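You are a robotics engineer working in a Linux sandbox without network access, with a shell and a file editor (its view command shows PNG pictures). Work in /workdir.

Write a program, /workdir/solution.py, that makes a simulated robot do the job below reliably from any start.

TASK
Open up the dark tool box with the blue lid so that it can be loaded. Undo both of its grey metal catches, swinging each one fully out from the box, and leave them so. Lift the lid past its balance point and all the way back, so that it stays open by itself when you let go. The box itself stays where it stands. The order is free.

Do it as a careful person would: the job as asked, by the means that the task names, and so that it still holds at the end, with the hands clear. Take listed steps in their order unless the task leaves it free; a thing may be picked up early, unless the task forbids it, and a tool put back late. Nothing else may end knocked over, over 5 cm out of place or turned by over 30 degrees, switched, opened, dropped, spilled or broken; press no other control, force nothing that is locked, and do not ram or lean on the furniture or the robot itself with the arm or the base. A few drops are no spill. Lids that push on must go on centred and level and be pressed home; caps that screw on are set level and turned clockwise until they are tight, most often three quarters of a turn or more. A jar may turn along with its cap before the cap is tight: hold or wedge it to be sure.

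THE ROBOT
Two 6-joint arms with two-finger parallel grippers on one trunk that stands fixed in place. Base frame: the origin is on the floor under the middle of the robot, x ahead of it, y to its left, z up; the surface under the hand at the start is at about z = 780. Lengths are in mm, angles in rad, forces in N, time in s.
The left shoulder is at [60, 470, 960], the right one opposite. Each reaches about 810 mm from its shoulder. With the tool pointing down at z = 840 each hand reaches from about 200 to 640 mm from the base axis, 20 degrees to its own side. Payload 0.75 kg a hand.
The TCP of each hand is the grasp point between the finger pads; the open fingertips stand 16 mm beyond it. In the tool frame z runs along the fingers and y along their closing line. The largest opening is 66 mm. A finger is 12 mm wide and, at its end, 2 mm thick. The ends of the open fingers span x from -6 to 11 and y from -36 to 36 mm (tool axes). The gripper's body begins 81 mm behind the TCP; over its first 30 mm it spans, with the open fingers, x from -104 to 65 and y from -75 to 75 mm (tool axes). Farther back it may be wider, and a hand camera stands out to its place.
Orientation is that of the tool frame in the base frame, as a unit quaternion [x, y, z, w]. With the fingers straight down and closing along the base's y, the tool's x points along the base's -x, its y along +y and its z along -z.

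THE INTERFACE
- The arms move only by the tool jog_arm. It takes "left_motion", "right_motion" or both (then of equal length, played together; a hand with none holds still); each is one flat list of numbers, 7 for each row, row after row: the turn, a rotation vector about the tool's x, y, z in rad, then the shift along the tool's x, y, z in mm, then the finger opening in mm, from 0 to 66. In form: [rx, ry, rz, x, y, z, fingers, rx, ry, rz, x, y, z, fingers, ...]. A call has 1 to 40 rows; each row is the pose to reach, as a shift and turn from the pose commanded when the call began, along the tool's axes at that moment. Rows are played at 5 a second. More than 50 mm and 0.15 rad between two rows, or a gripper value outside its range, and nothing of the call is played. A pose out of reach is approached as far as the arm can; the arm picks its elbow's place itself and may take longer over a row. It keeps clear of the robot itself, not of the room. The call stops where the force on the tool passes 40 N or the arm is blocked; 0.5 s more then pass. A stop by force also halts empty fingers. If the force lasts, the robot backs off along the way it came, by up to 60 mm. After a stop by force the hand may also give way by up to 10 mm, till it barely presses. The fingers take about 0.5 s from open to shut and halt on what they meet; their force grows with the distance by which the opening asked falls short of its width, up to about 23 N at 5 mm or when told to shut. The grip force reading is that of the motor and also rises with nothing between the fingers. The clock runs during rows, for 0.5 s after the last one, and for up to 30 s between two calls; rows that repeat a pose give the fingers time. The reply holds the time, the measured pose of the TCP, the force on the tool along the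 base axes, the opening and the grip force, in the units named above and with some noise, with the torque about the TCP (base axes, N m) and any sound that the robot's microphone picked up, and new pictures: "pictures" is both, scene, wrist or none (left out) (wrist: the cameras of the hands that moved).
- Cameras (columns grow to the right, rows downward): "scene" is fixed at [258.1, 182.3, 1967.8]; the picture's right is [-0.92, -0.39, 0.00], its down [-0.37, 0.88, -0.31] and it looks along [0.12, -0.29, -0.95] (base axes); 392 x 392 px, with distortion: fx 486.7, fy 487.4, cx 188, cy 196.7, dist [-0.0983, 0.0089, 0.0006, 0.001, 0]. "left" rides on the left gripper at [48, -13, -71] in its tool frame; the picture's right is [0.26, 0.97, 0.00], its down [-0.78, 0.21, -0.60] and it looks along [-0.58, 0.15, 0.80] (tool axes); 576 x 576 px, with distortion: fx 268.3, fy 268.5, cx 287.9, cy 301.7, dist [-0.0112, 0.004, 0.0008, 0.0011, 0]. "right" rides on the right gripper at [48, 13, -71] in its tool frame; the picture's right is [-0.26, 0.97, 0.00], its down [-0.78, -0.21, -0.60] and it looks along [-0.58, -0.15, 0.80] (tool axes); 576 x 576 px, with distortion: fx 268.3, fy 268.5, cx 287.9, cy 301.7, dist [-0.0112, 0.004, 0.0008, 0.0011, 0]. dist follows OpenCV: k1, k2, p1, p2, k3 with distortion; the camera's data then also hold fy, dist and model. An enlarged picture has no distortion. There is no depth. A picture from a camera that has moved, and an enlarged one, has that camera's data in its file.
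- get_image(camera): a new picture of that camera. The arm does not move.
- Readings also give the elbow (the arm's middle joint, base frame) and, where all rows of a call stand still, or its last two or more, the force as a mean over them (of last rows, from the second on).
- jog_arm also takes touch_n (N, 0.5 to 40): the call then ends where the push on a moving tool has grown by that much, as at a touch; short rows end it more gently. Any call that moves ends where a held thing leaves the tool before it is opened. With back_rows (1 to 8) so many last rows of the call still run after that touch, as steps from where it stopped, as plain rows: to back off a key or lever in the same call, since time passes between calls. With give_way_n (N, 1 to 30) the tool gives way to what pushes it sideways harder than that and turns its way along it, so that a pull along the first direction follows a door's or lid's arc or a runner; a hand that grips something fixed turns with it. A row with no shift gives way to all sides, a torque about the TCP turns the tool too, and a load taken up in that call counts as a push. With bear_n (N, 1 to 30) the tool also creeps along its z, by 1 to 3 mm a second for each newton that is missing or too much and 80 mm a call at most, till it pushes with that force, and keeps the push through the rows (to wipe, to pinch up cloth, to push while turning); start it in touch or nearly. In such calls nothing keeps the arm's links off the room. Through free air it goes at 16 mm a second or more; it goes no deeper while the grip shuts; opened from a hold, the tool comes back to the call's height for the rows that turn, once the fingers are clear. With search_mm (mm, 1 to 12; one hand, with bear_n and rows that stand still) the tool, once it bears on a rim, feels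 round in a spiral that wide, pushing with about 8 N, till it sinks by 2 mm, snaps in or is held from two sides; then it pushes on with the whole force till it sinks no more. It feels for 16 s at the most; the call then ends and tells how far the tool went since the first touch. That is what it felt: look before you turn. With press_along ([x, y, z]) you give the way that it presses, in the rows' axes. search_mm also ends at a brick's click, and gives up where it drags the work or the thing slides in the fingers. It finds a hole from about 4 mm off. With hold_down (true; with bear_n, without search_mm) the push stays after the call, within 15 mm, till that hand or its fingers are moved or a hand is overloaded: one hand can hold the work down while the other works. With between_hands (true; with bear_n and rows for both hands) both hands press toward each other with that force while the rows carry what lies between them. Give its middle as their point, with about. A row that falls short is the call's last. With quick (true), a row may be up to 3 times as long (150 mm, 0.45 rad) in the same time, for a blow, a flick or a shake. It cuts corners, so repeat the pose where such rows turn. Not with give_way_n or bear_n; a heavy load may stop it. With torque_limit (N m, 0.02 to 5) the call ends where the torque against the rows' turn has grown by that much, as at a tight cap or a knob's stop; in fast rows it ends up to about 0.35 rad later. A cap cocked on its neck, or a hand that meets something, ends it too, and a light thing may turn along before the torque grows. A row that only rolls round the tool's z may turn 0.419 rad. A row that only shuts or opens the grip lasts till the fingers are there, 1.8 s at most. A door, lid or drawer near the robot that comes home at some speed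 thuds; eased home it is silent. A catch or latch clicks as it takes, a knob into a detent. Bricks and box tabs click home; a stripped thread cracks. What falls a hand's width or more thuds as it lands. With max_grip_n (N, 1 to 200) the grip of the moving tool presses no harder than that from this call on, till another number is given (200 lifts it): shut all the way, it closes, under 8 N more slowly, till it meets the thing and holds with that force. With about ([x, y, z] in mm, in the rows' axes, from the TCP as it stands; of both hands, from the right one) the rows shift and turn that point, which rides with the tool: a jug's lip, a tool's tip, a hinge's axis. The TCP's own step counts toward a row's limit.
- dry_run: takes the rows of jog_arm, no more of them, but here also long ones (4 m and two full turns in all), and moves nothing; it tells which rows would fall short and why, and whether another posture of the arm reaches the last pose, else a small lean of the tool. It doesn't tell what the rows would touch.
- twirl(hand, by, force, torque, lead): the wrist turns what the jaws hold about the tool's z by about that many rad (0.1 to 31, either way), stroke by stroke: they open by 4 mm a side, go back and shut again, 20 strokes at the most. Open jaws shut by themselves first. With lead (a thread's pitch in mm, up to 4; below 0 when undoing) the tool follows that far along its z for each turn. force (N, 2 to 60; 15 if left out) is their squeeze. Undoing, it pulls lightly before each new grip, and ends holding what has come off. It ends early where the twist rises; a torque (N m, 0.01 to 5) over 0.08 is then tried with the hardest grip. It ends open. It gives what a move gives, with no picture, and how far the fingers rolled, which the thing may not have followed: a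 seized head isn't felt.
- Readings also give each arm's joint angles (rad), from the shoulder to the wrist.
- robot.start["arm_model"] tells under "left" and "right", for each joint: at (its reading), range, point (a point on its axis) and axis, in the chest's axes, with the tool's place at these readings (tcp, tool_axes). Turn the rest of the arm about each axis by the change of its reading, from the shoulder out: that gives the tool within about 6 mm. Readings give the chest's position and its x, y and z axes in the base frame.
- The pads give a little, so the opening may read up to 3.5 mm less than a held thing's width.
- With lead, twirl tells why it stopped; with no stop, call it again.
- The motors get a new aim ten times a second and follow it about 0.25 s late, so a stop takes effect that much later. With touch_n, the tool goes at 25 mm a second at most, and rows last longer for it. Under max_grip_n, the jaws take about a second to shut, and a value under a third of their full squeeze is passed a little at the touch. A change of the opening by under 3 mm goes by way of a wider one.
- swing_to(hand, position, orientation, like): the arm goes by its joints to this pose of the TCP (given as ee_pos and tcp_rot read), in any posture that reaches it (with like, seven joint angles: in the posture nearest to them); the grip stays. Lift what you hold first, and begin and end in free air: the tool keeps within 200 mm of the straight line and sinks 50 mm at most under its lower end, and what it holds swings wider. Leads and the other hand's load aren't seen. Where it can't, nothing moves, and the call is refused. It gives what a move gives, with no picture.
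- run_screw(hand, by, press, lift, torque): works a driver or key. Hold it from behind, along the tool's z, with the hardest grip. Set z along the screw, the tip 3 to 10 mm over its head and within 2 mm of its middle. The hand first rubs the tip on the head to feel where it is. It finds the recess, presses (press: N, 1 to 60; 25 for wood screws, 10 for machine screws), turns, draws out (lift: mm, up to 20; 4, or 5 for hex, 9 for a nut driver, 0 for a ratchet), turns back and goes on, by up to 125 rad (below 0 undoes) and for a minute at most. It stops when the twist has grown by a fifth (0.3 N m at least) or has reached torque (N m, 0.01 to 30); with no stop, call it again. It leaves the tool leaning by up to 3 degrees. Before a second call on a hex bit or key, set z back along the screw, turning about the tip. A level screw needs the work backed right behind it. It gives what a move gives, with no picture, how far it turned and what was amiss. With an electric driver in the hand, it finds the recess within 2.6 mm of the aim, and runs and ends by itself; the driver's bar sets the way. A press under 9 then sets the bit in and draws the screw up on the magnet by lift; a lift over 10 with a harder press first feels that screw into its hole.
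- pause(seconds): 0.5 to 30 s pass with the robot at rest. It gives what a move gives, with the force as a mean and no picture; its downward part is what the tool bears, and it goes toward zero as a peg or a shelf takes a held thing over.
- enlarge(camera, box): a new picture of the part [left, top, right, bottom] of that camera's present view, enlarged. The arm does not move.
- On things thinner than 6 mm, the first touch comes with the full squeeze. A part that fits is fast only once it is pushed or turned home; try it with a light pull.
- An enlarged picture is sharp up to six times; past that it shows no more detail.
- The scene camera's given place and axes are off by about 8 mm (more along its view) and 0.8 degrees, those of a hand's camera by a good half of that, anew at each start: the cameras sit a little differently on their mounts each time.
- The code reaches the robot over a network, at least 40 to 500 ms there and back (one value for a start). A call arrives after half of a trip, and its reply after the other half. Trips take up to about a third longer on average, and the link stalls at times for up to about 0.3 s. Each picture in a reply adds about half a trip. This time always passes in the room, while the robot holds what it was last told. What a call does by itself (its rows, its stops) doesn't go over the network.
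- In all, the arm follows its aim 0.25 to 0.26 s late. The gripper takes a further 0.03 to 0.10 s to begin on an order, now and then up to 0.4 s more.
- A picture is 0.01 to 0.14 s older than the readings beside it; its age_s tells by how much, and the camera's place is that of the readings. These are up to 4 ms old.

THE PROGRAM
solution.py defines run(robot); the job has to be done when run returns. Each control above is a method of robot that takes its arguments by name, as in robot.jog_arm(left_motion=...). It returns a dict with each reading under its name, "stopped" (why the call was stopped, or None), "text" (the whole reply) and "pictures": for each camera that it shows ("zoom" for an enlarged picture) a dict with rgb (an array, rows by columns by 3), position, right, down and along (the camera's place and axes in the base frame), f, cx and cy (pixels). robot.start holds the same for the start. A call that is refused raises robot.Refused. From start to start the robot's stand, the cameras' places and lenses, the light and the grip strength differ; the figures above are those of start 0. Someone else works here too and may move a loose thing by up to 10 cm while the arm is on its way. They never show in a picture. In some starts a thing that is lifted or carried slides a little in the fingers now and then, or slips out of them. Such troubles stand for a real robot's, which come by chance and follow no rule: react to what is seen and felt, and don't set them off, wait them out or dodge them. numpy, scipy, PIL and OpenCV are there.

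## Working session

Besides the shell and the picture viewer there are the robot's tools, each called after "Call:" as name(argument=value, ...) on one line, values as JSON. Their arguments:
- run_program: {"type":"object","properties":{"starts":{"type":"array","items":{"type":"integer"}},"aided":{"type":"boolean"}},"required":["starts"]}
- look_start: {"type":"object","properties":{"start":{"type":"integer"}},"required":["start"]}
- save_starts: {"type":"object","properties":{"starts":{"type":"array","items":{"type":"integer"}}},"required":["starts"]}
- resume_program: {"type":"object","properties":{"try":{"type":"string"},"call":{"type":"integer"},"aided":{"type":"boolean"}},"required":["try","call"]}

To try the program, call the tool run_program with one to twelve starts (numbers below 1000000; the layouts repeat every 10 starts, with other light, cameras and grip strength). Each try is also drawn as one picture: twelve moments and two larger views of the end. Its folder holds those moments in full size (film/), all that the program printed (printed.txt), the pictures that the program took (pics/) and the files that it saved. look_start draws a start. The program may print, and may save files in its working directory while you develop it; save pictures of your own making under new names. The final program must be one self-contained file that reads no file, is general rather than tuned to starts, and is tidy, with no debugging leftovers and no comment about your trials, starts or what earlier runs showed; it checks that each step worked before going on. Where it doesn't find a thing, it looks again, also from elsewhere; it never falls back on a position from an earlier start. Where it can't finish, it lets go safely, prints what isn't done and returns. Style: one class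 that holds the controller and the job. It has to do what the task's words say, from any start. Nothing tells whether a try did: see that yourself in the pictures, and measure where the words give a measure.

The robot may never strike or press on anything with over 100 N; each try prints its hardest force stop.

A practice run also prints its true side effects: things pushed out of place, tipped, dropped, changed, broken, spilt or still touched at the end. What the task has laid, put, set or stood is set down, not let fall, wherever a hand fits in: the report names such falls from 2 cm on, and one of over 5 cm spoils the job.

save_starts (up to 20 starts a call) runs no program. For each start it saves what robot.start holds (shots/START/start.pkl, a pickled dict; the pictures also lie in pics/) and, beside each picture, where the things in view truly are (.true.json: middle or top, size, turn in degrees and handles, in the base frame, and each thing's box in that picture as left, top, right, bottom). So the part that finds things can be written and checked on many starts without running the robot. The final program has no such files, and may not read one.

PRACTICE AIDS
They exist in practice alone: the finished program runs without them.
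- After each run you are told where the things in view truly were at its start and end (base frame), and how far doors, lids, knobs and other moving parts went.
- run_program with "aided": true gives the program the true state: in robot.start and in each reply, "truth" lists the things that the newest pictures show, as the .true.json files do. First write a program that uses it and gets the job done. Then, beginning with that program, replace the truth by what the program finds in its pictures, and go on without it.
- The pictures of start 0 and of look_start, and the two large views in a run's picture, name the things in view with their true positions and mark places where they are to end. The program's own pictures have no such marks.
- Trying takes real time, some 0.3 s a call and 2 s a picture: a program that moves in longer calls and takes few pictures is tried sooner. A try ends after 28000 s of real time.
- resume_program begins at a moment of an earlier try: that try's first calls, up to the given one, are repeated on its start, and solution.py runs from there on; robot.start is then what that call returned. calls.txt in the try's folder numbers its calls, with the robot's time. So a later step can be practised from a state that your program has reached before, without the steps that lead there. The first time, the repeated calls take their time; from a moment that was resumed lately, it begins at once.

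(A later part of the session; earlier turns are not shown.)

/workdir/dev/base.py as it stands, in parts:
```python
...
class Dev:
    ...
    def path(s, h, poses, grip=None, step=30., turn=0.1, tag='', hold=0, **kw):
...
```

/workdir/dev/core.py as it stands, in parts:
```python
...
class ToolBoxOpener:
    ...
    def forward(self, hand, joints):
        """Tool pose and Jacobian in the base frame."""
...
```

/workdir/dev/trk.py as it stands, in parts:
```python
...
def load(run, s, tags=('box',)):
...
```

Call:
run_program(starts=[1], aided=true)

```text
start 1: the program ran to its end; ended at 132 s after 100 calls; force stops 0; side effects: none; picture: runs/009_start1/film.png
truly, at the start (base frame, mm): left tool box catch middle [466.0, 12.0, 901.0], turned to 0.0 degrees (shut 0.0, open 90.0); right tool box catch middle [466.0, -212.0, 901.0], turned to 0.0 degrees (shut 0.0, open 90.0); tool box lid middle [578.0, -100.0, 947.0], turned to -0.0 degrees (shut 0.0, open 105.0); socket switch middle [324.0, 695.0, 834.0], turned to 10.0 degrees (shut -10.0, open 10.0); grinder plug middle [325.0, 780.0, 842.0], turned 90.0 degrees; fine grinding disc middle [548.0, 470.0, 789.0], turned 120.0 degrees
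truly, at the end (base frame, mm): left tool box catch middle [456.0, 8.0, 879.0], turned to 90.0 degrees (shut 0.0, open 90.0); right tool box catch middle [458.0, -216.0, 879.0], turned to 88.7 degrees (shut 0.0, open 90.0); tool box lid middle [761.0, -100.0, 998.0], turned to 105.0 degrees (shut 0.0, open 105.0); small bolt middle [531.0, 299.0, 784.0], turned 170.0 degrees; small bolt middle [564.0, 327.0, 784.0], turned 110.0 degrees; tool box middle [586.0, -102.0, 841.0], turned -89.0 degrees; spigot tube middle [590.0, -485.0, 790.0], turned -173.0 degrees; tube offcut middle [560.0, -570.0, 792.0], turned 110.0 degrees
truly, parts that move: left tool box catch turns from 0 (shut) to 90 (open) degrees: 0 at the start, 0 to 90 on the way, 90 at the end; right tool box catch turns from 0 (shut) to 90 (open) degrees: 0 at the start, 0 to 88.7 on the way, 88.7 at the end; tool box lid turns from 0 (shut) to 105 (open) degrees: -0 at the start, -0 to 105 on the way, 105 at the end; socket switch turns from -10 (shut) to 10 (open) degrees: 10 at the start, 10 to 10 on the way, 10 at the end
.3 -5.1] [-0.7  0.7  0.2] F [-13.4, -5.4, 1.4] w 46.1  
71 TRUTH [90.0, 88.5, 49.2] [693.0, -100.0, 904.0] -0.01 est [686.7 -97.6 903.9]
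72 move right [  10.5 -198.   293. ] err [ 0.1  1.7 -4.7] [-0.1  0.6  0.1] F [-12.8, -6.4, -0.6] w 46.1  
73 TRUTH [90.0, 88.5, 57.9] [693.0, -100.0, 904.0] -0.01 est [686.7 -97.6 903.9]
74 TRUTH [90.0, 88.5, 57.9] [693.0, -100.0, 904.0] -0.01 est [686.7 -97.6 903.9]
75 TRUTH [90.0, 88.5, 57.9] [693.0, -100.0, 904.0] -0.01 est [686.7 -97.6 903.9]
76 grip 9.7 14.4
77 TRUTH [90.0, 88.6, 58.5] [693.0, -101.0, 904.0] -0.01 est [686.7 -97.6 903.9]
78 move right [  34.7 -198.   303.5] err [ 0.2  1.4 -2.6] [-0.4  0.  -0.2] F [-15.0, -6.1, -0.3] w 8.3  
79 TRUTH [90.0, 88.6, 66.2] [693.0, -101.0, 904.0] -0.01 est [686.7 -97.6 903.9]
80 move right [  60.1 -198.   310.6] err [ 2.1  1.1 -1.8] [-0.8  0.1 -0.2] F [-14.5, -5.9, -0.7] w 6.8  
81 TRUTH [90.0, 88.6, 74.6] [693.0, -101.0, 904.0] -0.01 est [686.7 -97.6 903.9]
82 move right [  86.1 -198.   314.1] err [ 0.4  1.6 -0.9] [-0.5  0.1  0.2] F [-14.7, -5.3, -1.1] w 6.5  
83 TRUTH [90.0, 88.6, 81.9] [693.0, -101.0, 904.0] -0.01 est [686.7 -97.6 903.9]
84 move right [ 112.3 -198.   313.9] err [ 0.4  1.5 -0.3] [ 0.1 -0.1  0.1] F [-16.8, -4.4, -0.1] w 6.1  
85 TRUTH [90.0, 88.7, 89.6] [693.0, -101.0, 904.0] -0.01 est [686.7 -97.6 903.9]
86 move right [ 138.2 -198.   310.2] err [-0.2  1.3  0.9] [ 0.1 -0.   0.2] F [-16.7, -3.9, 0.0] w 5.8  
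87 TRUTH [90.0, 88.7, 97.1] [693.0, -101.0, 904.0] -0.01 est [686.7 -97.6 903.9]
88 move right [ 150.8 -198.   306.9] err [-0.2  2.2  0.5] [ 0.3 -0.1  0.1] F [-17.4, -4.4, 1.5] w 5.8  
89 TRUTH [90.0, 88.7, 101.0] [692.0, -101.0, 904.0] -0.01 est [686.7 -97.6 903.9]
90 move right [ 160.2 -198.   303.9] err [ 0.7  1.8 -0. ] [ 0.3  0.2 -0. ] F [-16.1, -5.5, 1.6] w 5.8  
91 TRUTH [90.0, 88.7, 104.1] [692.0, -101.0, 904.0] -0.01 est [686.7 -97.6 903.9]
93 TRUTH [90.0, 88.7, 105.0] [692.0, -101.0, 904.0] -0.01 est [686.7 -97.6 903.9]
94 move right [  80.7 -198.   312.9] err [ 1.9 -0.6 -4.3] [ 0.4  0.5 -0.2] F [19.6, 6.0, -1.7] w 39.6  
95 TRUTH [90.0, 88.7, 105.0] [692.0, -101.0, 904.0] -0.01 est [686.7 -97.6 903.9]
96 move right [-220. -200.  280.] err [-2.7 -2.4  0.4] [-0.1  0.1  0.1] F [12.9, 6.2, 3.6] w 39.6  
98 TRUTH [90.0, 88.7, 105.0] [692.0, -101.0, 904.0] -0.01 est [686.7 -97.6 903.9]
99 TRUTH [90.0, 88.7, 105.0] [692.0, -101.0, 904.0] -0.01 est [686.7 -97.6 903.9]
100 TRUTH [90.0, 88.7, 105.0] [692.0, -101.0, 904.0] -0.01 est [686.7 -97.6 903.9]
```

```bash
cd /workdir; head -c 3500 $(ls -d runs/* | tail -1)/printed.txt
```

```text
42 move left [-200.   40.  160.] err [0.4 1.8 3.4] [-0.3  0.2  0.4] F [-6.6, 16.7, 1.7] w 65.9  
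43 look left [-0.5 -0.2  0. ] [ 0.1 -0.  -0.1] 84 0.63 0.3
44 move left [-135.2   19.9  115.8] err [ 0.8  0.7 -0.4] [0.2 0.3 0. ] F [-8.1, 17.2, 6.3] w 65.9  
46 TRUTH [89.8, 88.2, -0.0] [688.0, -99.0, 904.0] 0.0 est [686.7 -97.6 903.9]
47 move left [-119.7   19.9  116.8] err [-1.4 -1.3 -2.4] [ 0.  -0.1 -0.1] F [-13.3, 22.8, 6.0] w 0.0  
48 TRUTH [89.9, 88.2, -0.0] [689.0, -99.0, 904.0] 0.0 est [686.7 -97.6 903.9]
49 move left [-119.5   19.9  134.8] err [ -1.3  -0.2 -11.1] [ 1.2  0.5 -0.2] F [7.3, -18.2, -11.1] w 0.0  
50 TRUTH [89.9, 88.2, 0.0] [689.0, -99.0, 904.0] 0.0 est [686.7 -97.6 903.9]
51 move left [-116.8   19.9  160.4] err [ -1.1  -1.1 -13.8] [ 1.   0.8 -0.1] F [-2.7, 3.6, -10.0] w 0.0  
52 TRUTH [89.9, 88.2, 6.0] [691.0, -99.0, 904.0] -0.01 est [686.7 -97.6 903.9]
53 move left [-112.    19.9  181.9] err [ -1.5  -2.1 -12. ] [ 1.1  0.7 -0.2] F [-1.4, -2.5, -11.0] w 0.0  
54 TRUTH [89.9, 88.2, 12.2] [692.0, -100.0, 904.0] -0.01 est [686.7 -97.6 903.9]
55 move left [-105.1   19.9  202.8] err [ -2.   -3.6 -13.3] [ 1.2  0.7 -0.3] F [0.0, -2.6, -10.6] w 0.0  
56 TRUTH [90.0, 88.3, 17.7] [693.0, -100.0, 904.0] -0.01 est [686.7 -97.6 903.9]
57 TRUTH [90.0, 88.3, 17.8] [693.0, -100.0, 904.0] -0.01 est [686.7 -97.6 903.9]
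58 TRUTH [90.0, 88.3, 17.8] [693.0, -100.0, 904.0] -0.01 est [686.7 -97.6 903.9]
60 move right [-146.9 -198.   174.4] err [-0.4  1.9  0.2] [-0.3  0.1 -0. ] F [-6.2, -7.8, 6.8] w 46.1  
61 TRUTH [90.0, 88.3, 18.6] [693.0, -100.0, 904.0] -0.01 est [686.7 -97.6 903.9]
62 move right [ -77.1 -198.   168.3] err [-0.8  1.1 -0.2] [-0.  -0.2  0.4] F [-10.8, -5.7, 5.0] w 46.1  
63 TRUTH [90.0, 88.4, 19.0] [693.0, -100.0, 904.0] -0.01 est [686.7 -97.6 903.9]
64 move right [ -66.1 -198.   210.1] err [-0.6  1.2 -6.5] [-0.8  0.8  0. ] F [-0.8, 0.9, -15.4] w 46.1  
65 TRUTH [90.0, 88.4, 25.9] [693.0, -100.0, 904.0] -0.01 est [686.7 -97.6 903.9]
66 move left [-220.  250.  260.] err [ 0.8 -1.   2.4] [-0.1 -0.4 -0. ] F [8.0, -12.8, -0.7] w 0.0  
67 TRUTH [90.0, 88.4, 26.4] [693.0, -100.0, 904.0] -0.01 est [686.7 -97.6 903.9]
68 move right [ -40.5 -198.   247.7] err [-0.1  1.3 -6.7] [-0.9  0.8  0.3] F [-1.3, 2.4, -13.5] w 46.1  
69 TRUTH [90.0, 88.5, 38.5] [693.0, -100.0, 904.0] -0.01 est [686.7 -97.6 903.9]
70 move right [ -13.8 -198.   274.7] err [-0.6  2.3 -5.1] [-0.7  0.7  0.2] F [-13.4, -5.4, 1.4] w 46.1  
71 TRUTH [90.0, 88.5, 49.2] [693.0, -100.0, 904.0] -0.01 est [686.7 -97.6 903.9]
72 move right [  10.5 -198.   293. ] err [ 0.1  1.7 -4.7] [-0.1  0.6  0.1] F [-12.8, -6.4, -0.6] w 46.1  
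73 TRUTH [90.0, 88.5, 57.9] [693.0, -100.0, 904.0] -0.01 est [686.7 -97.6 903.9]
74 TRUTH [90.0, 88.5, 57.9] [693.0, -100.0, 904.0] -0.01 est [686.7 -97.6 903.9]
75 TRUTH [90.0, 88.5, 57.9] [693.0, -100.0, 904.0] -0.01 est [686.7 -97.6 903.9]
76 grip 9.7 14.4
77 TRUTH [90.0, 88.6, 58.5] [693.0, -101.0, 904.0] -0.01 est [686.7 -97.6 903.9]
78 move right [  34.7 -198.   303.5] err [ 0.2  1.4 -2.6] [-0.4  0.  -0.2] F [-15.0, -6.1, -0.3] w 8.3  
79 TRUTH [90.0, 88.6, 66.2] [693.0, -101.0, 904.0] -0.01 est [686.7 -97.6 903.9]
80 move right [  60.1 -198.   310.6] err [ 2.1  1.1 -1.8] [-0.8  0.1 -0.2] F [-14.5, -5.9, -0.7] w 6.8  
81 TRUTH [90.0, 88.6, 74.6] [693.0, -101.0, 904.0] -0.01 est [686.7 -97.6 903.9]
82 move right [  86.1 -198.   314.1] err [ 0.4  1.6 -0.9] [-0.5  0.1  0.2] F [-14.7, -5.3, -1.1] w 6.5  
83 TRUTH [90.0, 88.6, 81.9] [693.0, -101.0, 9
```

```bash
cd /workdir; python3 dev/show.py 009_start1 5 380 46 52 56 57 61 63 65 67 69 73 74 75 77 83 91 93 95 98 99 100
```

```text
(no output)
```

View /workdir/m.png

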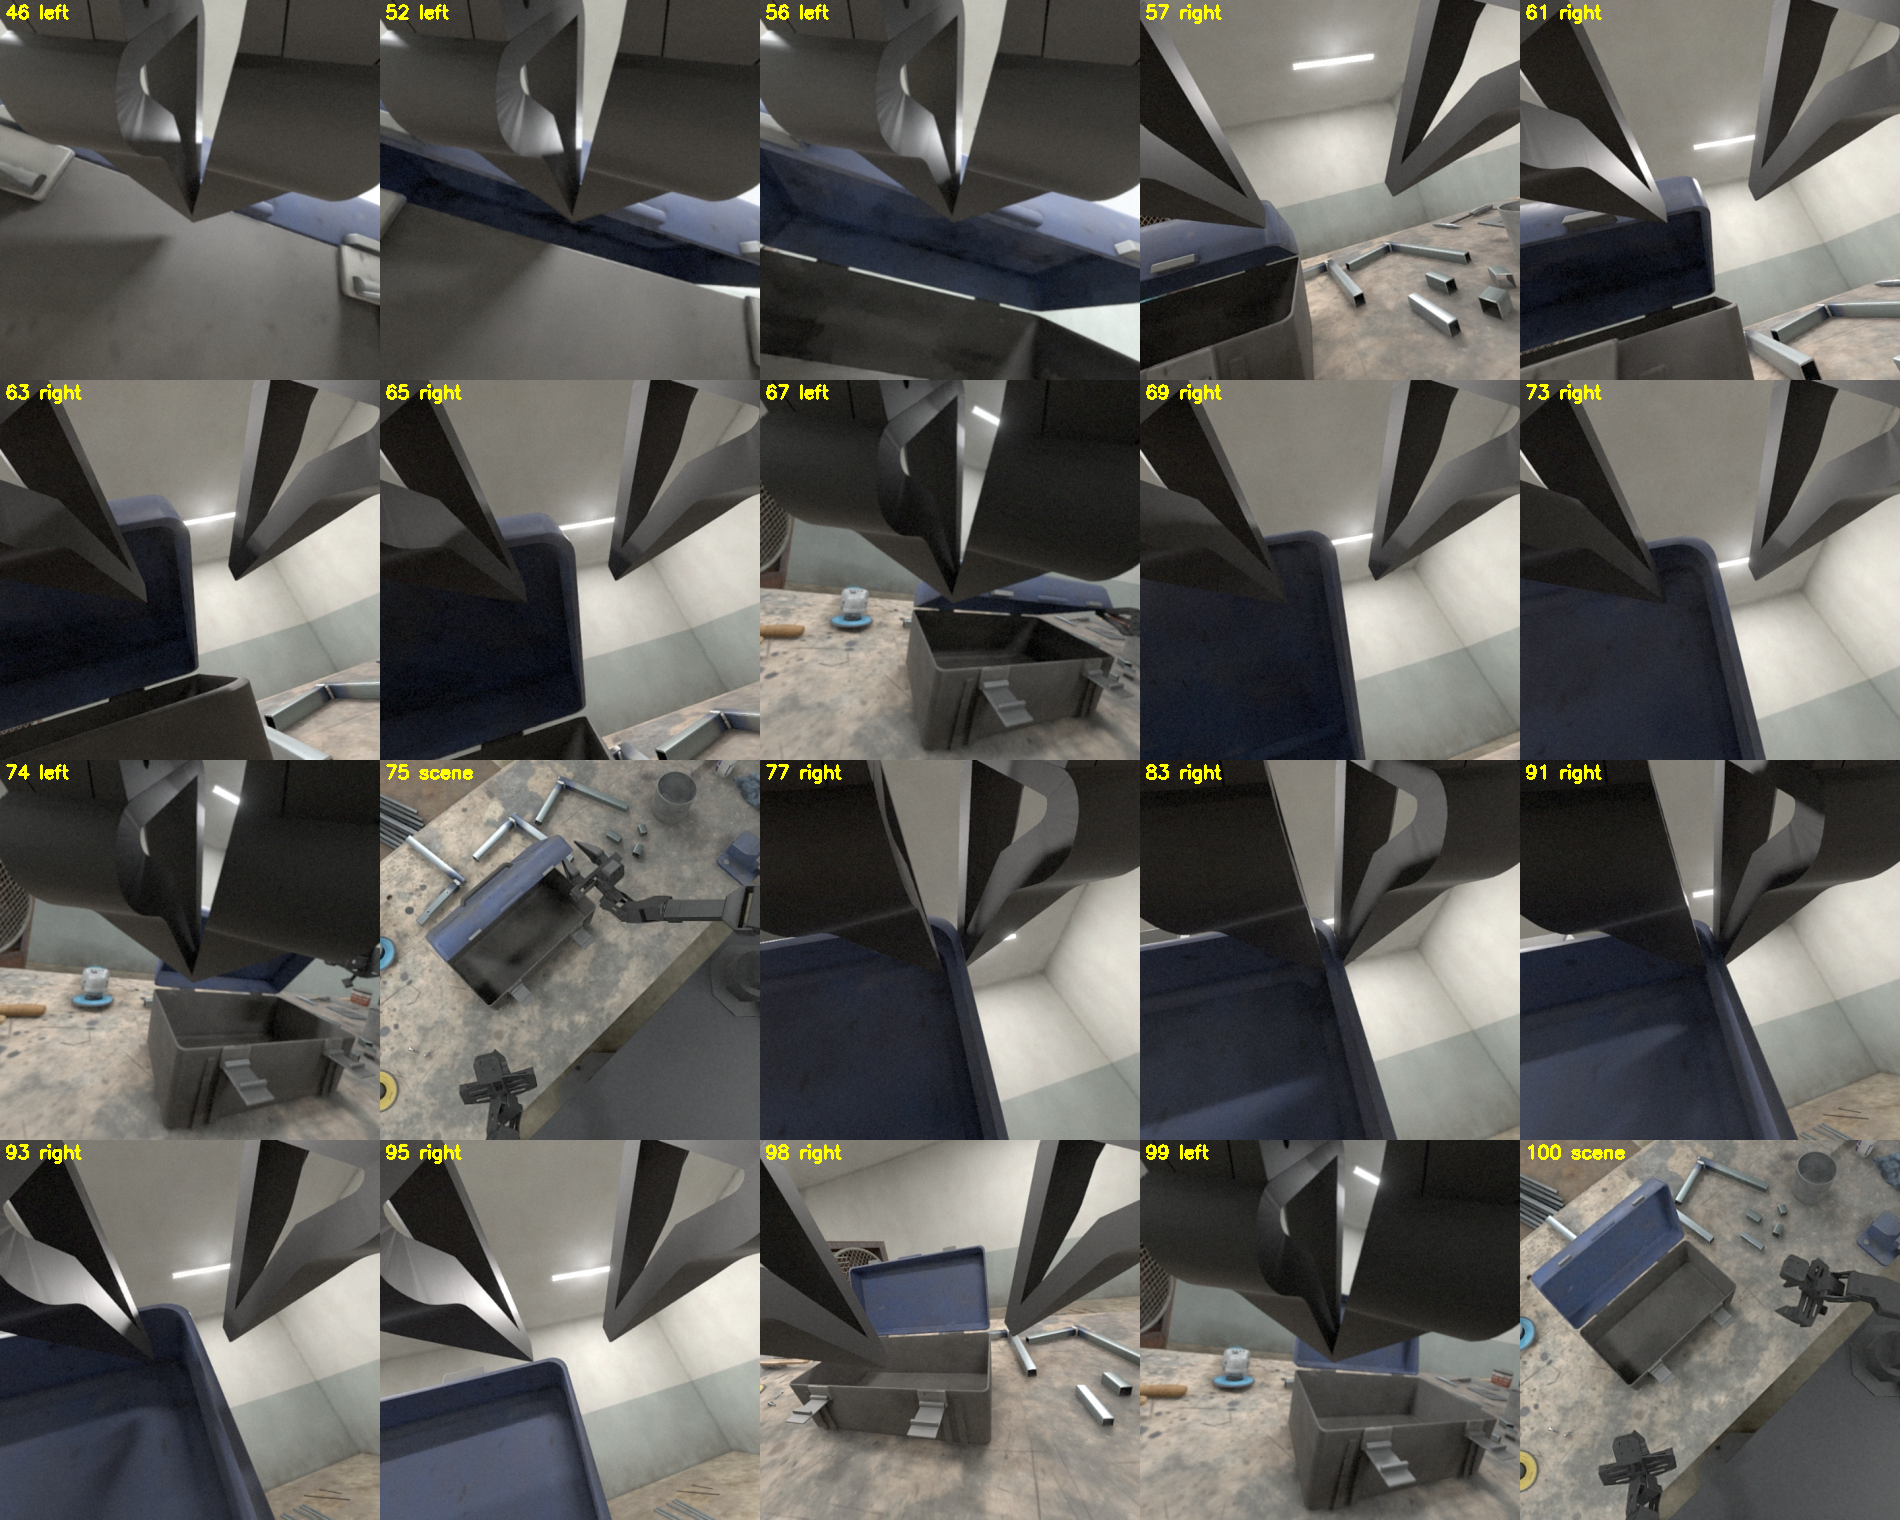

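View /workdir/runs/009_start1/film.png

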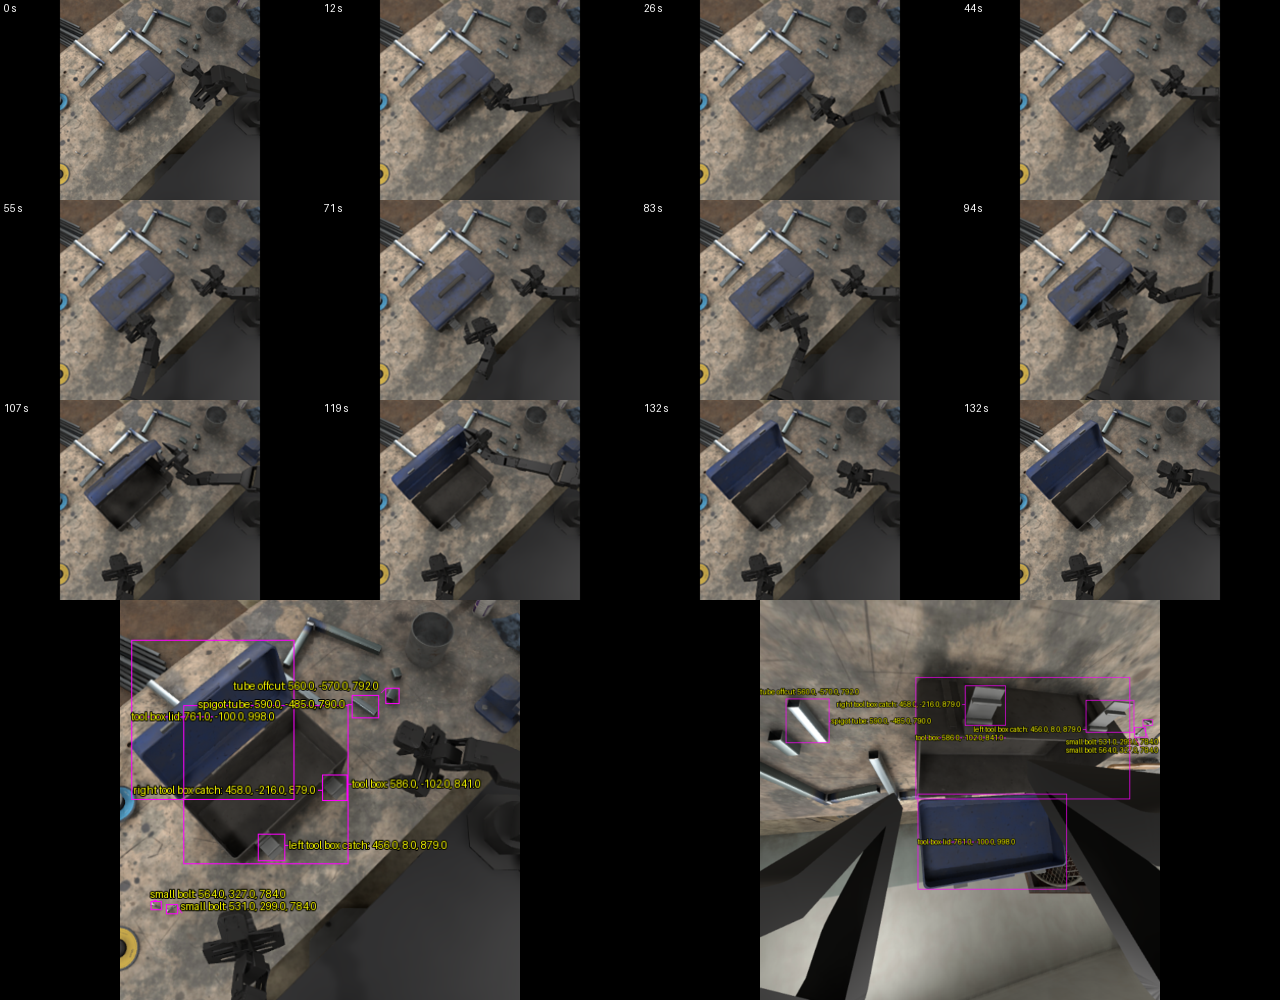

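```bash
cd /workdir/dev; cat > a4.py <<'EOF'
import sys; sys.path.insert(0,'/workdir/dev')
import pickle, numpy as np
from core import *
np.set_printoptions(precision=2, suppress=True, linewidth=220)
for run in sys.argv[1:]:
    L = pickle.load(open(f'../runs/{run}/log.pkl','rb'))
    class R: start = L['log'][0][2]
    o = ToolBoxOpener(R)
    for m in L['moves']:
        h = m['hand']; T, J = o.forward(h, m['q']); rep = L['log'][m['n']][2]
        print(m['n'], h[0], 'free' if m['free'] else 'cont', 'miss', np.degrees(m['q']-m['aim']), 'e', np.degrees(m['q']-m['qc']), 's', m['heading'].astype(int), 'Jz', (J[2]/1000).round(2), 'q', np.degrees(m['q']).round().astype(int))
EOF
python3 a4.py 009_start1
```

```text
1 r free miss [-0.22 -0.66  0.04  0.5   0.1  -0.67] e [-0.39  0.83 -0.15  0.75  0.35 -0.42] s [ 1 -1  1 -1 -1 -1] Jz [ 0.   -0.37 -0.36 -0.04 -0.05  0.  ] q [ 51  -8 103 -12  69  39]
3 r free miss [-0.27 -0.35  0.12  0.88  0.08 -0.64] e [-0.16 -0.8  -0.04  0.75  0.39 -0.82] s [-1  1  1  1 -1 -1] Jz [ 0.   -0.35 -0.37  0.06 -0.07  0.  ] q [ 10 -15 129  32  40 -52]
5 r free miss [ 0.33  0.03 -0.39 -0.41  0.1   0.3 ] e [-0.06 -0.59  0.31  0.38 -0.11 -0.28] s [ 1  1 -1 -1  1  1] Jz [ 0.   -0.41 -0.34 -0.09 -0.02  0.  ] q [ 52   1 117 -46  45  83]
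7 r free miss [ 0.12 -0.16  0.21 -0.31 -0.42  0.27] e [ 0.14 -0.74  0.65  0.22 -0.03 -0.11] s [-1  1 -1 -1 -1  1] Jz [ 0.   -0.45 -0.35 -0.09  0.02  0.  ] q [ 47   9 117 -68  37 101]
8 r free miss [-0.28 -0.05 -0.02 -0.43 -0.42  0.33] e [-0.19 -0.74  0.55 -0.16 -0.67 -0.13] s [-1  1 -1  1  1 -1] Jz [ 0.   -0.45 -0.35 -0.09  0.02  0.  ] q [ 47   9 117 -68  37 101]
9 r free miss [-0.11  0.12 -0.19  0.26  0.1   0.28] e [-0.33 -0.59  0.37  0.25 -0.42  0.03] s [ 1  1 -1  1  1 -1] Jz [ 0.   -0.45 -0.35 -0.09  0.02  0.  ] q [ 47   9 117 -67  38 101]
11 r free miss [ 0.15 -0.11  0.    0.54  0.12 -0.76] e [ 0.03 -0.74  0.43  0.82  0.16 -0.81] s [-1  1 -1 -1 -1  1] Jz [ 0.   -0.46 -0.34 -0.09  0.02  0.  ] q [ 46  11 116 -69  36 101]
13 r cont miss [ 0.1   0.1  -0.16 -0.42 -0.14  0.28] e [-0.14 -0.64 -0.34  0.21 -0.57 -0.27] s [ 1  1  1 -1  1  1] Jz [ 0.   -0.41 -0.24 -0.07  0.17  0.  ] q [  56   23  130 -112   60  156]
15 r free miss [ 0.28  0.16  0.41 -0.81 -0.03  1.02] e [ 0.26  1.08  0.85 -0.52 -0.46  0.77] s [-1 -1 -1  1  1 -1] Jz [ 0.   -0.38 -0.33 -0.09 -0.01  0.  ] q [ 56  -2 122 -47  47  88]
18 r free miss [-0.37 -0.04 -0.16 -0.48 -0.67  0.74] e [-0.21  0.72 -0.24 -0.05 -0.56  0.44] s [-1 -1  1 -1 -1  1] Jz [ 0.   -0.34 -0.39 -0.09  0.04  0.  ] q [ 36 -22 144 -83  31 106]
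19 l free miss [ 0.11  0.04  0.41 -0.62  0.1   0.11] e [-0.06 -0.07  1.11 -0.37 -0.15 -0.14] s [ 1  1 -1 -1  1  1] Jz [-0.   -0.53 -0.34 -0.05 -0.04  0.  ] q [ 64  28  54 -16  85  49]
21 l free miss [ 0.46 -0.04 -0.22 -1.01 -0.05  0.93] e [ 0.66  1.6  -0.31 -1.42  0.22  1.21] s [-1 -1  1  1 -1 -1] Jz [-0.   -0.46 -0.39  0.   -0.11 -0.  ] q [ 44   2 110   0  33   5]
23 l free miss [-0.1   0.43 -0.28 -0.06  0.11  0.11] e [-0.09  0.35  0.63 -0.46 -0.09  0.17] s [ 1  1 -1 -1  1  1] Jz [-0.   -0.55 -0.34 -0.11 -0.02 -0.  ] q [ 65  32  72 -39  65  84]
25 l free miss [-0.3  -0.24  0.19  0.47 -0.07 -0.24] e [ 0.17 -0.03  0.92  0.02  0.2  -0.11] s [-1  1 -1 -1 -1  1] Jz [-0.   -0.58 -0.35 -0.13 -0.01 -0.  ] q [ 61  36  71 -51  58  91]
26 l free miss [-0.13  0.05 -0.21 -0.22 -0.07 -0.13] e [-0.25  0.1   0.64 -0.36  0.15 -0.16] s [ 1  1 -1 -1 -1  1] Jz [-0.   -0.58 -0.35 -0.13 -0.01 -0.  ] q [ 62  37  71 -51  58  91]
27 l free miss [ 0.1   0.05  0.19  0.47 -0.07  0.1 ] e [-0.11  0.13 -0.11 -0.55  0.11 -0.01] s [ 1  1  1  1 -1  1] Jz [-0.   -0.58 -0.35 -0.13 -0.01 -0.  ] q [ 62  37  71 -51  58  91]
28 l free miss [ 0.16  0.39 -0.72  0.3   0.33 -0.01] e [ 0.02  0.51  0.04  0.13  0.46 -0.06] s [ 1  1 -1 -1 -1  1] Jz [-0.   -0.58 -0.35 -0.13 -0.01 -0.  ] q [ 62  37  70 -51  59  91]
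29 l free miss [-0.01  0.39  0.07 -0.34  0.16  0.27] e [ 0.3   2.61 -0.29 -0.31  0.51  0.22] s [-1 -1  1 -1 -1  1] Jz [-0.   -0.58 -0.35 -0.13 -0.01 -0.  ] q [ 62  37  71 -52  59  91]
31 l free miss [-0.06 -0.42  0.31 -0.22 -0.28 -0.76] e [ 0.25  0.05  0.62 -0.41  0.17  0.15] s [-1  1 -1 -1 -1 -1] Jz [-0.   -0.59 -0.36 -0.12 -0.01 -0.  ] q [ 61  38  70 -52  57  90]
32 l free miss [-0.06  0.38 -0.55  0.42  0.52 -0.36] e [ 0.21  0.58 -0.04 -0.36  0.39 -0.43] s [-1  1 -1  1  1  1] Jz [-0.   -0.59 -0.35 -0.12 -0.01 -0.  ] q [ 61  39  69 -51  58  90]
33 l free miss [-0.06 -0.02  0.43  0.01 -0.17  0.27] e [ 0.17  2.46  0.05 -0.21  0.23 -0.03] s [-1 -1  1 -1 -1  1] Jz [-0.   -0.59 -0.35 -0.12 -0.01 -0.  ] q [ 61  38  70 -51  57  91]
34 l free miss [-0.06 -0.19  0.54 -0.22 -0.17 -0.13] e [ 0.14  2.28  0.8  -0.43  0.    0.26] s [-1 -1 -1 -1  1 -1] Jz [-0.   -0.59 -0.35 -0.12 -0.01 -0.  ] q [ 61  38  70 -52  57  91]
35 l free miss [-0.06 -0.02 -0.09 -0.1  -0.05  0.16] e [ 0.1   0.37  0.52 -0.66  0.01 -0.  ] s [-1  1 -1  1  1  1] Jz [-0.   -0.59 -0.36 -0.12 -0.01 -0.  ] q [ 61  38  70 -52  57  91]
37 l cont miss [ 0.13 -0.37 -0.06  0.05 -0.07 -0.13] e [ 0.02 -0.02 -0.04 -0.33 -0.04 -0.19] s [ 1  1  1 -1  1  1] Jz [-0.   -0.55 -0.3  -0.14  0.11 -0.  ] q [ 69  44  84 -86  64 129]
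39 l free miss [ 0.22 -0.17  0.36 -0.14 -0.13  0.09] e [ 0.34  2.05  0.91 -0.76 -0.1   0.43] s [-1 -1 -1  1  1 -1] Jz [-0.   -0.53 -0.33 -0.11 -0.01 -0.  ] q [ 68  29  76 -39  65  88]
42 l free miss [-0.09 -0.51  0.17  0.39  0.2  -0.08] e [-0.15 -0.18  0.96 -0.03  0.4  -0.12] s [ 1  1 -1 -1 -1  1] Jz [-0.   -0.6  -0.38 -0.12 -0.01 -0.  ] q [ 69  35  77 -59  46  92]
44 l free miss [-0.11 -0.1   0.04  0.38 -0.25 -0.4 ] e [ 0.13 -0.08  0.91  0.21 -0.26 -0.49] s [-1  1 -1 -1  1  1] Jz [-0.   -0.65 -0.38 -0.13  0.11 -0.  ] q [  67   52   70 -102   51  128]
47 l cont miss [ 0.17  0.38 -0.21 -0.14  0.14  0.19] e [ 0.34  0.35  0.7  -0.66  0.41  0.47] s [-1  1 -1  1 -1 -1] Jz [-0.   -0.66 -0.38 -0.13  0.1  -0.  ] q [  65   54   68 -103   50  127]
49 l cont miss [ 0.08  0.88 -0.03  0.3  -0.25 -0.58] e [ 0.24  3.06  0.12 -0.22  0.01 -0.3 ] s [-1 -1  1  1 -1 -1] Jz [-0.   -0.66 -0.39 -0.13  0.1  -0.  ] q [  65   52   68 -101   49  124]
51 l cont miss [ 0.11  1.28 -0.36  0.53 -0.19 -0.37] e [ 0.28  3.46  0.56  0.02  0.07 -0.09] s [-1 -1 -1  1 -1 -1] Jz [-0.   -0.66 -0.39 -0.13  0.09 -0.  ] q [ 65  50  67 -98  48 121]
53 l cont miss [ 0.17  1.14 -0.48  0.78 -0.2  -0.9 ] e [ 0.34  3.33  0.46  0.27  0.07 -0.62] s [-1 -1 -1  1 -1 -1] Jz [-0.   -0.67 -0.4  -0.13  0.07 -0.  ] q [ 65  48  66 -96  47 116]
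55 l cont miss [ 0.28  1.39 -0.7   0.79 -0.14 -0.99] e [ 0.44  3.59  0.25  0.28  0.13 -0.71] s [-1 -1 -1  1 -1 -1] Jz [-0.   -0.67 -0.41 -0.14  0.06 -0.  ] q [ 64  47  64 -93  47 112]
60 r free miss [ 0.4  -0.   -0.25  0.57 -0.12 -0.62] e [ 0.13 -0.75  0.25  0.69 -0.74 -0.44] s [ 1  1 -1 -1  1  1] Jz [ 0.   -0.38 -0.27 -0.06  0.19  0.  ] q [  45   11  143 -129   67  161]
62 r free miss [ 0.07  0.06  0.18 -0.46  0.25  0.29] e [ 0.09 -0.65  0.56  0.03 -0.11  0.07] s [-1  1 -1 -1 -1  1] Jz [ 0.   -0.46 -0.31 -0.06  0.19  0.  ] q [  35   18  132 -138   61  162]
64 r cont miss [ 0.23  0.66  0.02  0.36 -0.15 -0.56] e [ 0.3   1.76  0.58  0.55 -0.35 -0.04] s [-1 -1 -1 -1 -1 -1] Jz [ 0.   -0.47 -0.34 -0.07  0.18  0.  ] q [  34   13  129 -136   57  157]
66 l free miss [ 0.09  0.01 -0.26 -0.55  0.    0.34] e [ 0.25  1.5  -0.11 -1.07 -0.17  0.63] s [-1 -1  1  1  1 -1] Jz [-0.   -0.43 -0.42 -0.06 -0.1  -0.  ] q [ 54  -9 118 -38  31  57]
68 r cont miss [ 0.02  0.58  0.18 -0.27 -0.26 -0.3 ] e [ 0.08  1.74  0.77 -0.08 -0.45  0.21] s [-1 -1 -1 -1 -1 -1] Jz [ 0.   -0.5  -0.37 -0.07  0.18  0.  ] q [  31   13  124 -140   56  155]
70 r cont miss [ 0.25  0.34  0.14  0.14 -0.25 -0.5 ] e [ 0.31 -0.28  0.76  0.33 -0.45  0.01] s [-1  1 -1 -1 -1 -1] Jz [ 0.   -0.53 -0.39 -0.07  0.18  0.  ] q [  29   14  118 -142   55  155]
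72 r cont miss [ 0.21  0.4   0.02  0.28 -0.14 -0.11] e [ 0.27 -0.21  0.66  0.47 -0.78 -0.13] s [-1  1 -1 -1  1  1] Jz [ 0.   -0.55 -0.4  -0.07  0.18  0.  ] q [  27   17  112 -145   55  156]
78 r cont miss [ 0.22  0.41 -0.08  0.26  0.41 -0.43] e [ 0.29 -0.18  0.58 -0.07  0.21  0.07] s [-1  1 -1  1 -1 -1] Jz [ 0.   -0.57 -0.42 -0.07  0.17  0.  ] q [  25   18  106 -143   48  152]
80 r cont miss [ 0.07  0.55 -0.55  0.31  0.05 -1.05] e [ 0.14 -0.02  0.14 -0.01 -0.15 -0.55] s [-1  1 -1  1 -1 -1] Jz [ 0.   -0.6  -0.44 -0.07  0.16  0.  ] q [  24   20   99 -140   41  147]
82 r cont miss [ 0.06  0.17 -0.14 -0.18 -0.17 -0.36] e [ 0.13 -0.38  0.57 -0.51 -0.36  0.15] s [-1  1 -1  1 -1 -1] Jz [ 0.   -0.63 -0.46 -0.07  0.15  0.  ] q [  23   22   92 -135   34  142]
84 r cont miss [ 0.12  0.19 -0.22  0.02  0.05  0.05] e [ 0.18 -0.34  0.51 -0.31 -0.14  0.56] s [-1  1 -1  1 -1 -1] Jz [ 0.   -0.65 -0.47 -0.07  0.13  0.  ] q [  21   26   84 -128   29  135]
86 r cont miss [ 0.05 -0.05 -0.06 -0.11 -0.2   0.16] e [ 0.12 -0.56  0.68 -0.43 -0.39  0.67] s [-1  1 -1  1 -1 -1] Jz [ 0.   -0.68 -0.47 -0.07  0.1   0.  ] q [  20   30   76 -118   23  124]
88 r cont miss [ 0.18  0.06 -0.12 -0.22  0.04  0.49] e [ 0.24 -0.44  0.63 -0.54 -0.15  1.  ] s [-1  1 -1  1 -1 -1] Jz [ 0.   -0.69 -0.48 -0.07  0.08  0.  ] q [  20   33   71 -111   22  117]
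90 r cont miss [ 0.15  0.26 -0.59  1.54 -0.04 -1.23] e [ 0.21 -0.23  0.16  1.22 -0.23 -0.72] s [-1  1 -1  1 -1 -1] Jz [ 0.   -0.7  -0.48 -0.07  0.06  0.  ] q [  19   35   67 -103   20  109]
94 r free miss [-0.1   0.53 -0.29  0.6  -0.08 -0.04] e [-0.09  2.02 -0.5   0.79 -0.71 -0.07] s [ 1 -1  1 -1  1  1] Jz [ 0.   -0.62 -0.46 -0.07  0.11  0.  ] q [  23   20   91 -117   27  126]
96 r free miss [-0.18 -0.65  0.38  0.22  0.37 -0.44] e [-0.23  0.52 -0.02  0.04 -0.31  0.07] s [ 1 -1  1  1  1 -1] Jz [ 0.   -0.34 -0.41 -0.01 -0.11  0.  ] q [ 31 -25 121  -4  49  10]
```

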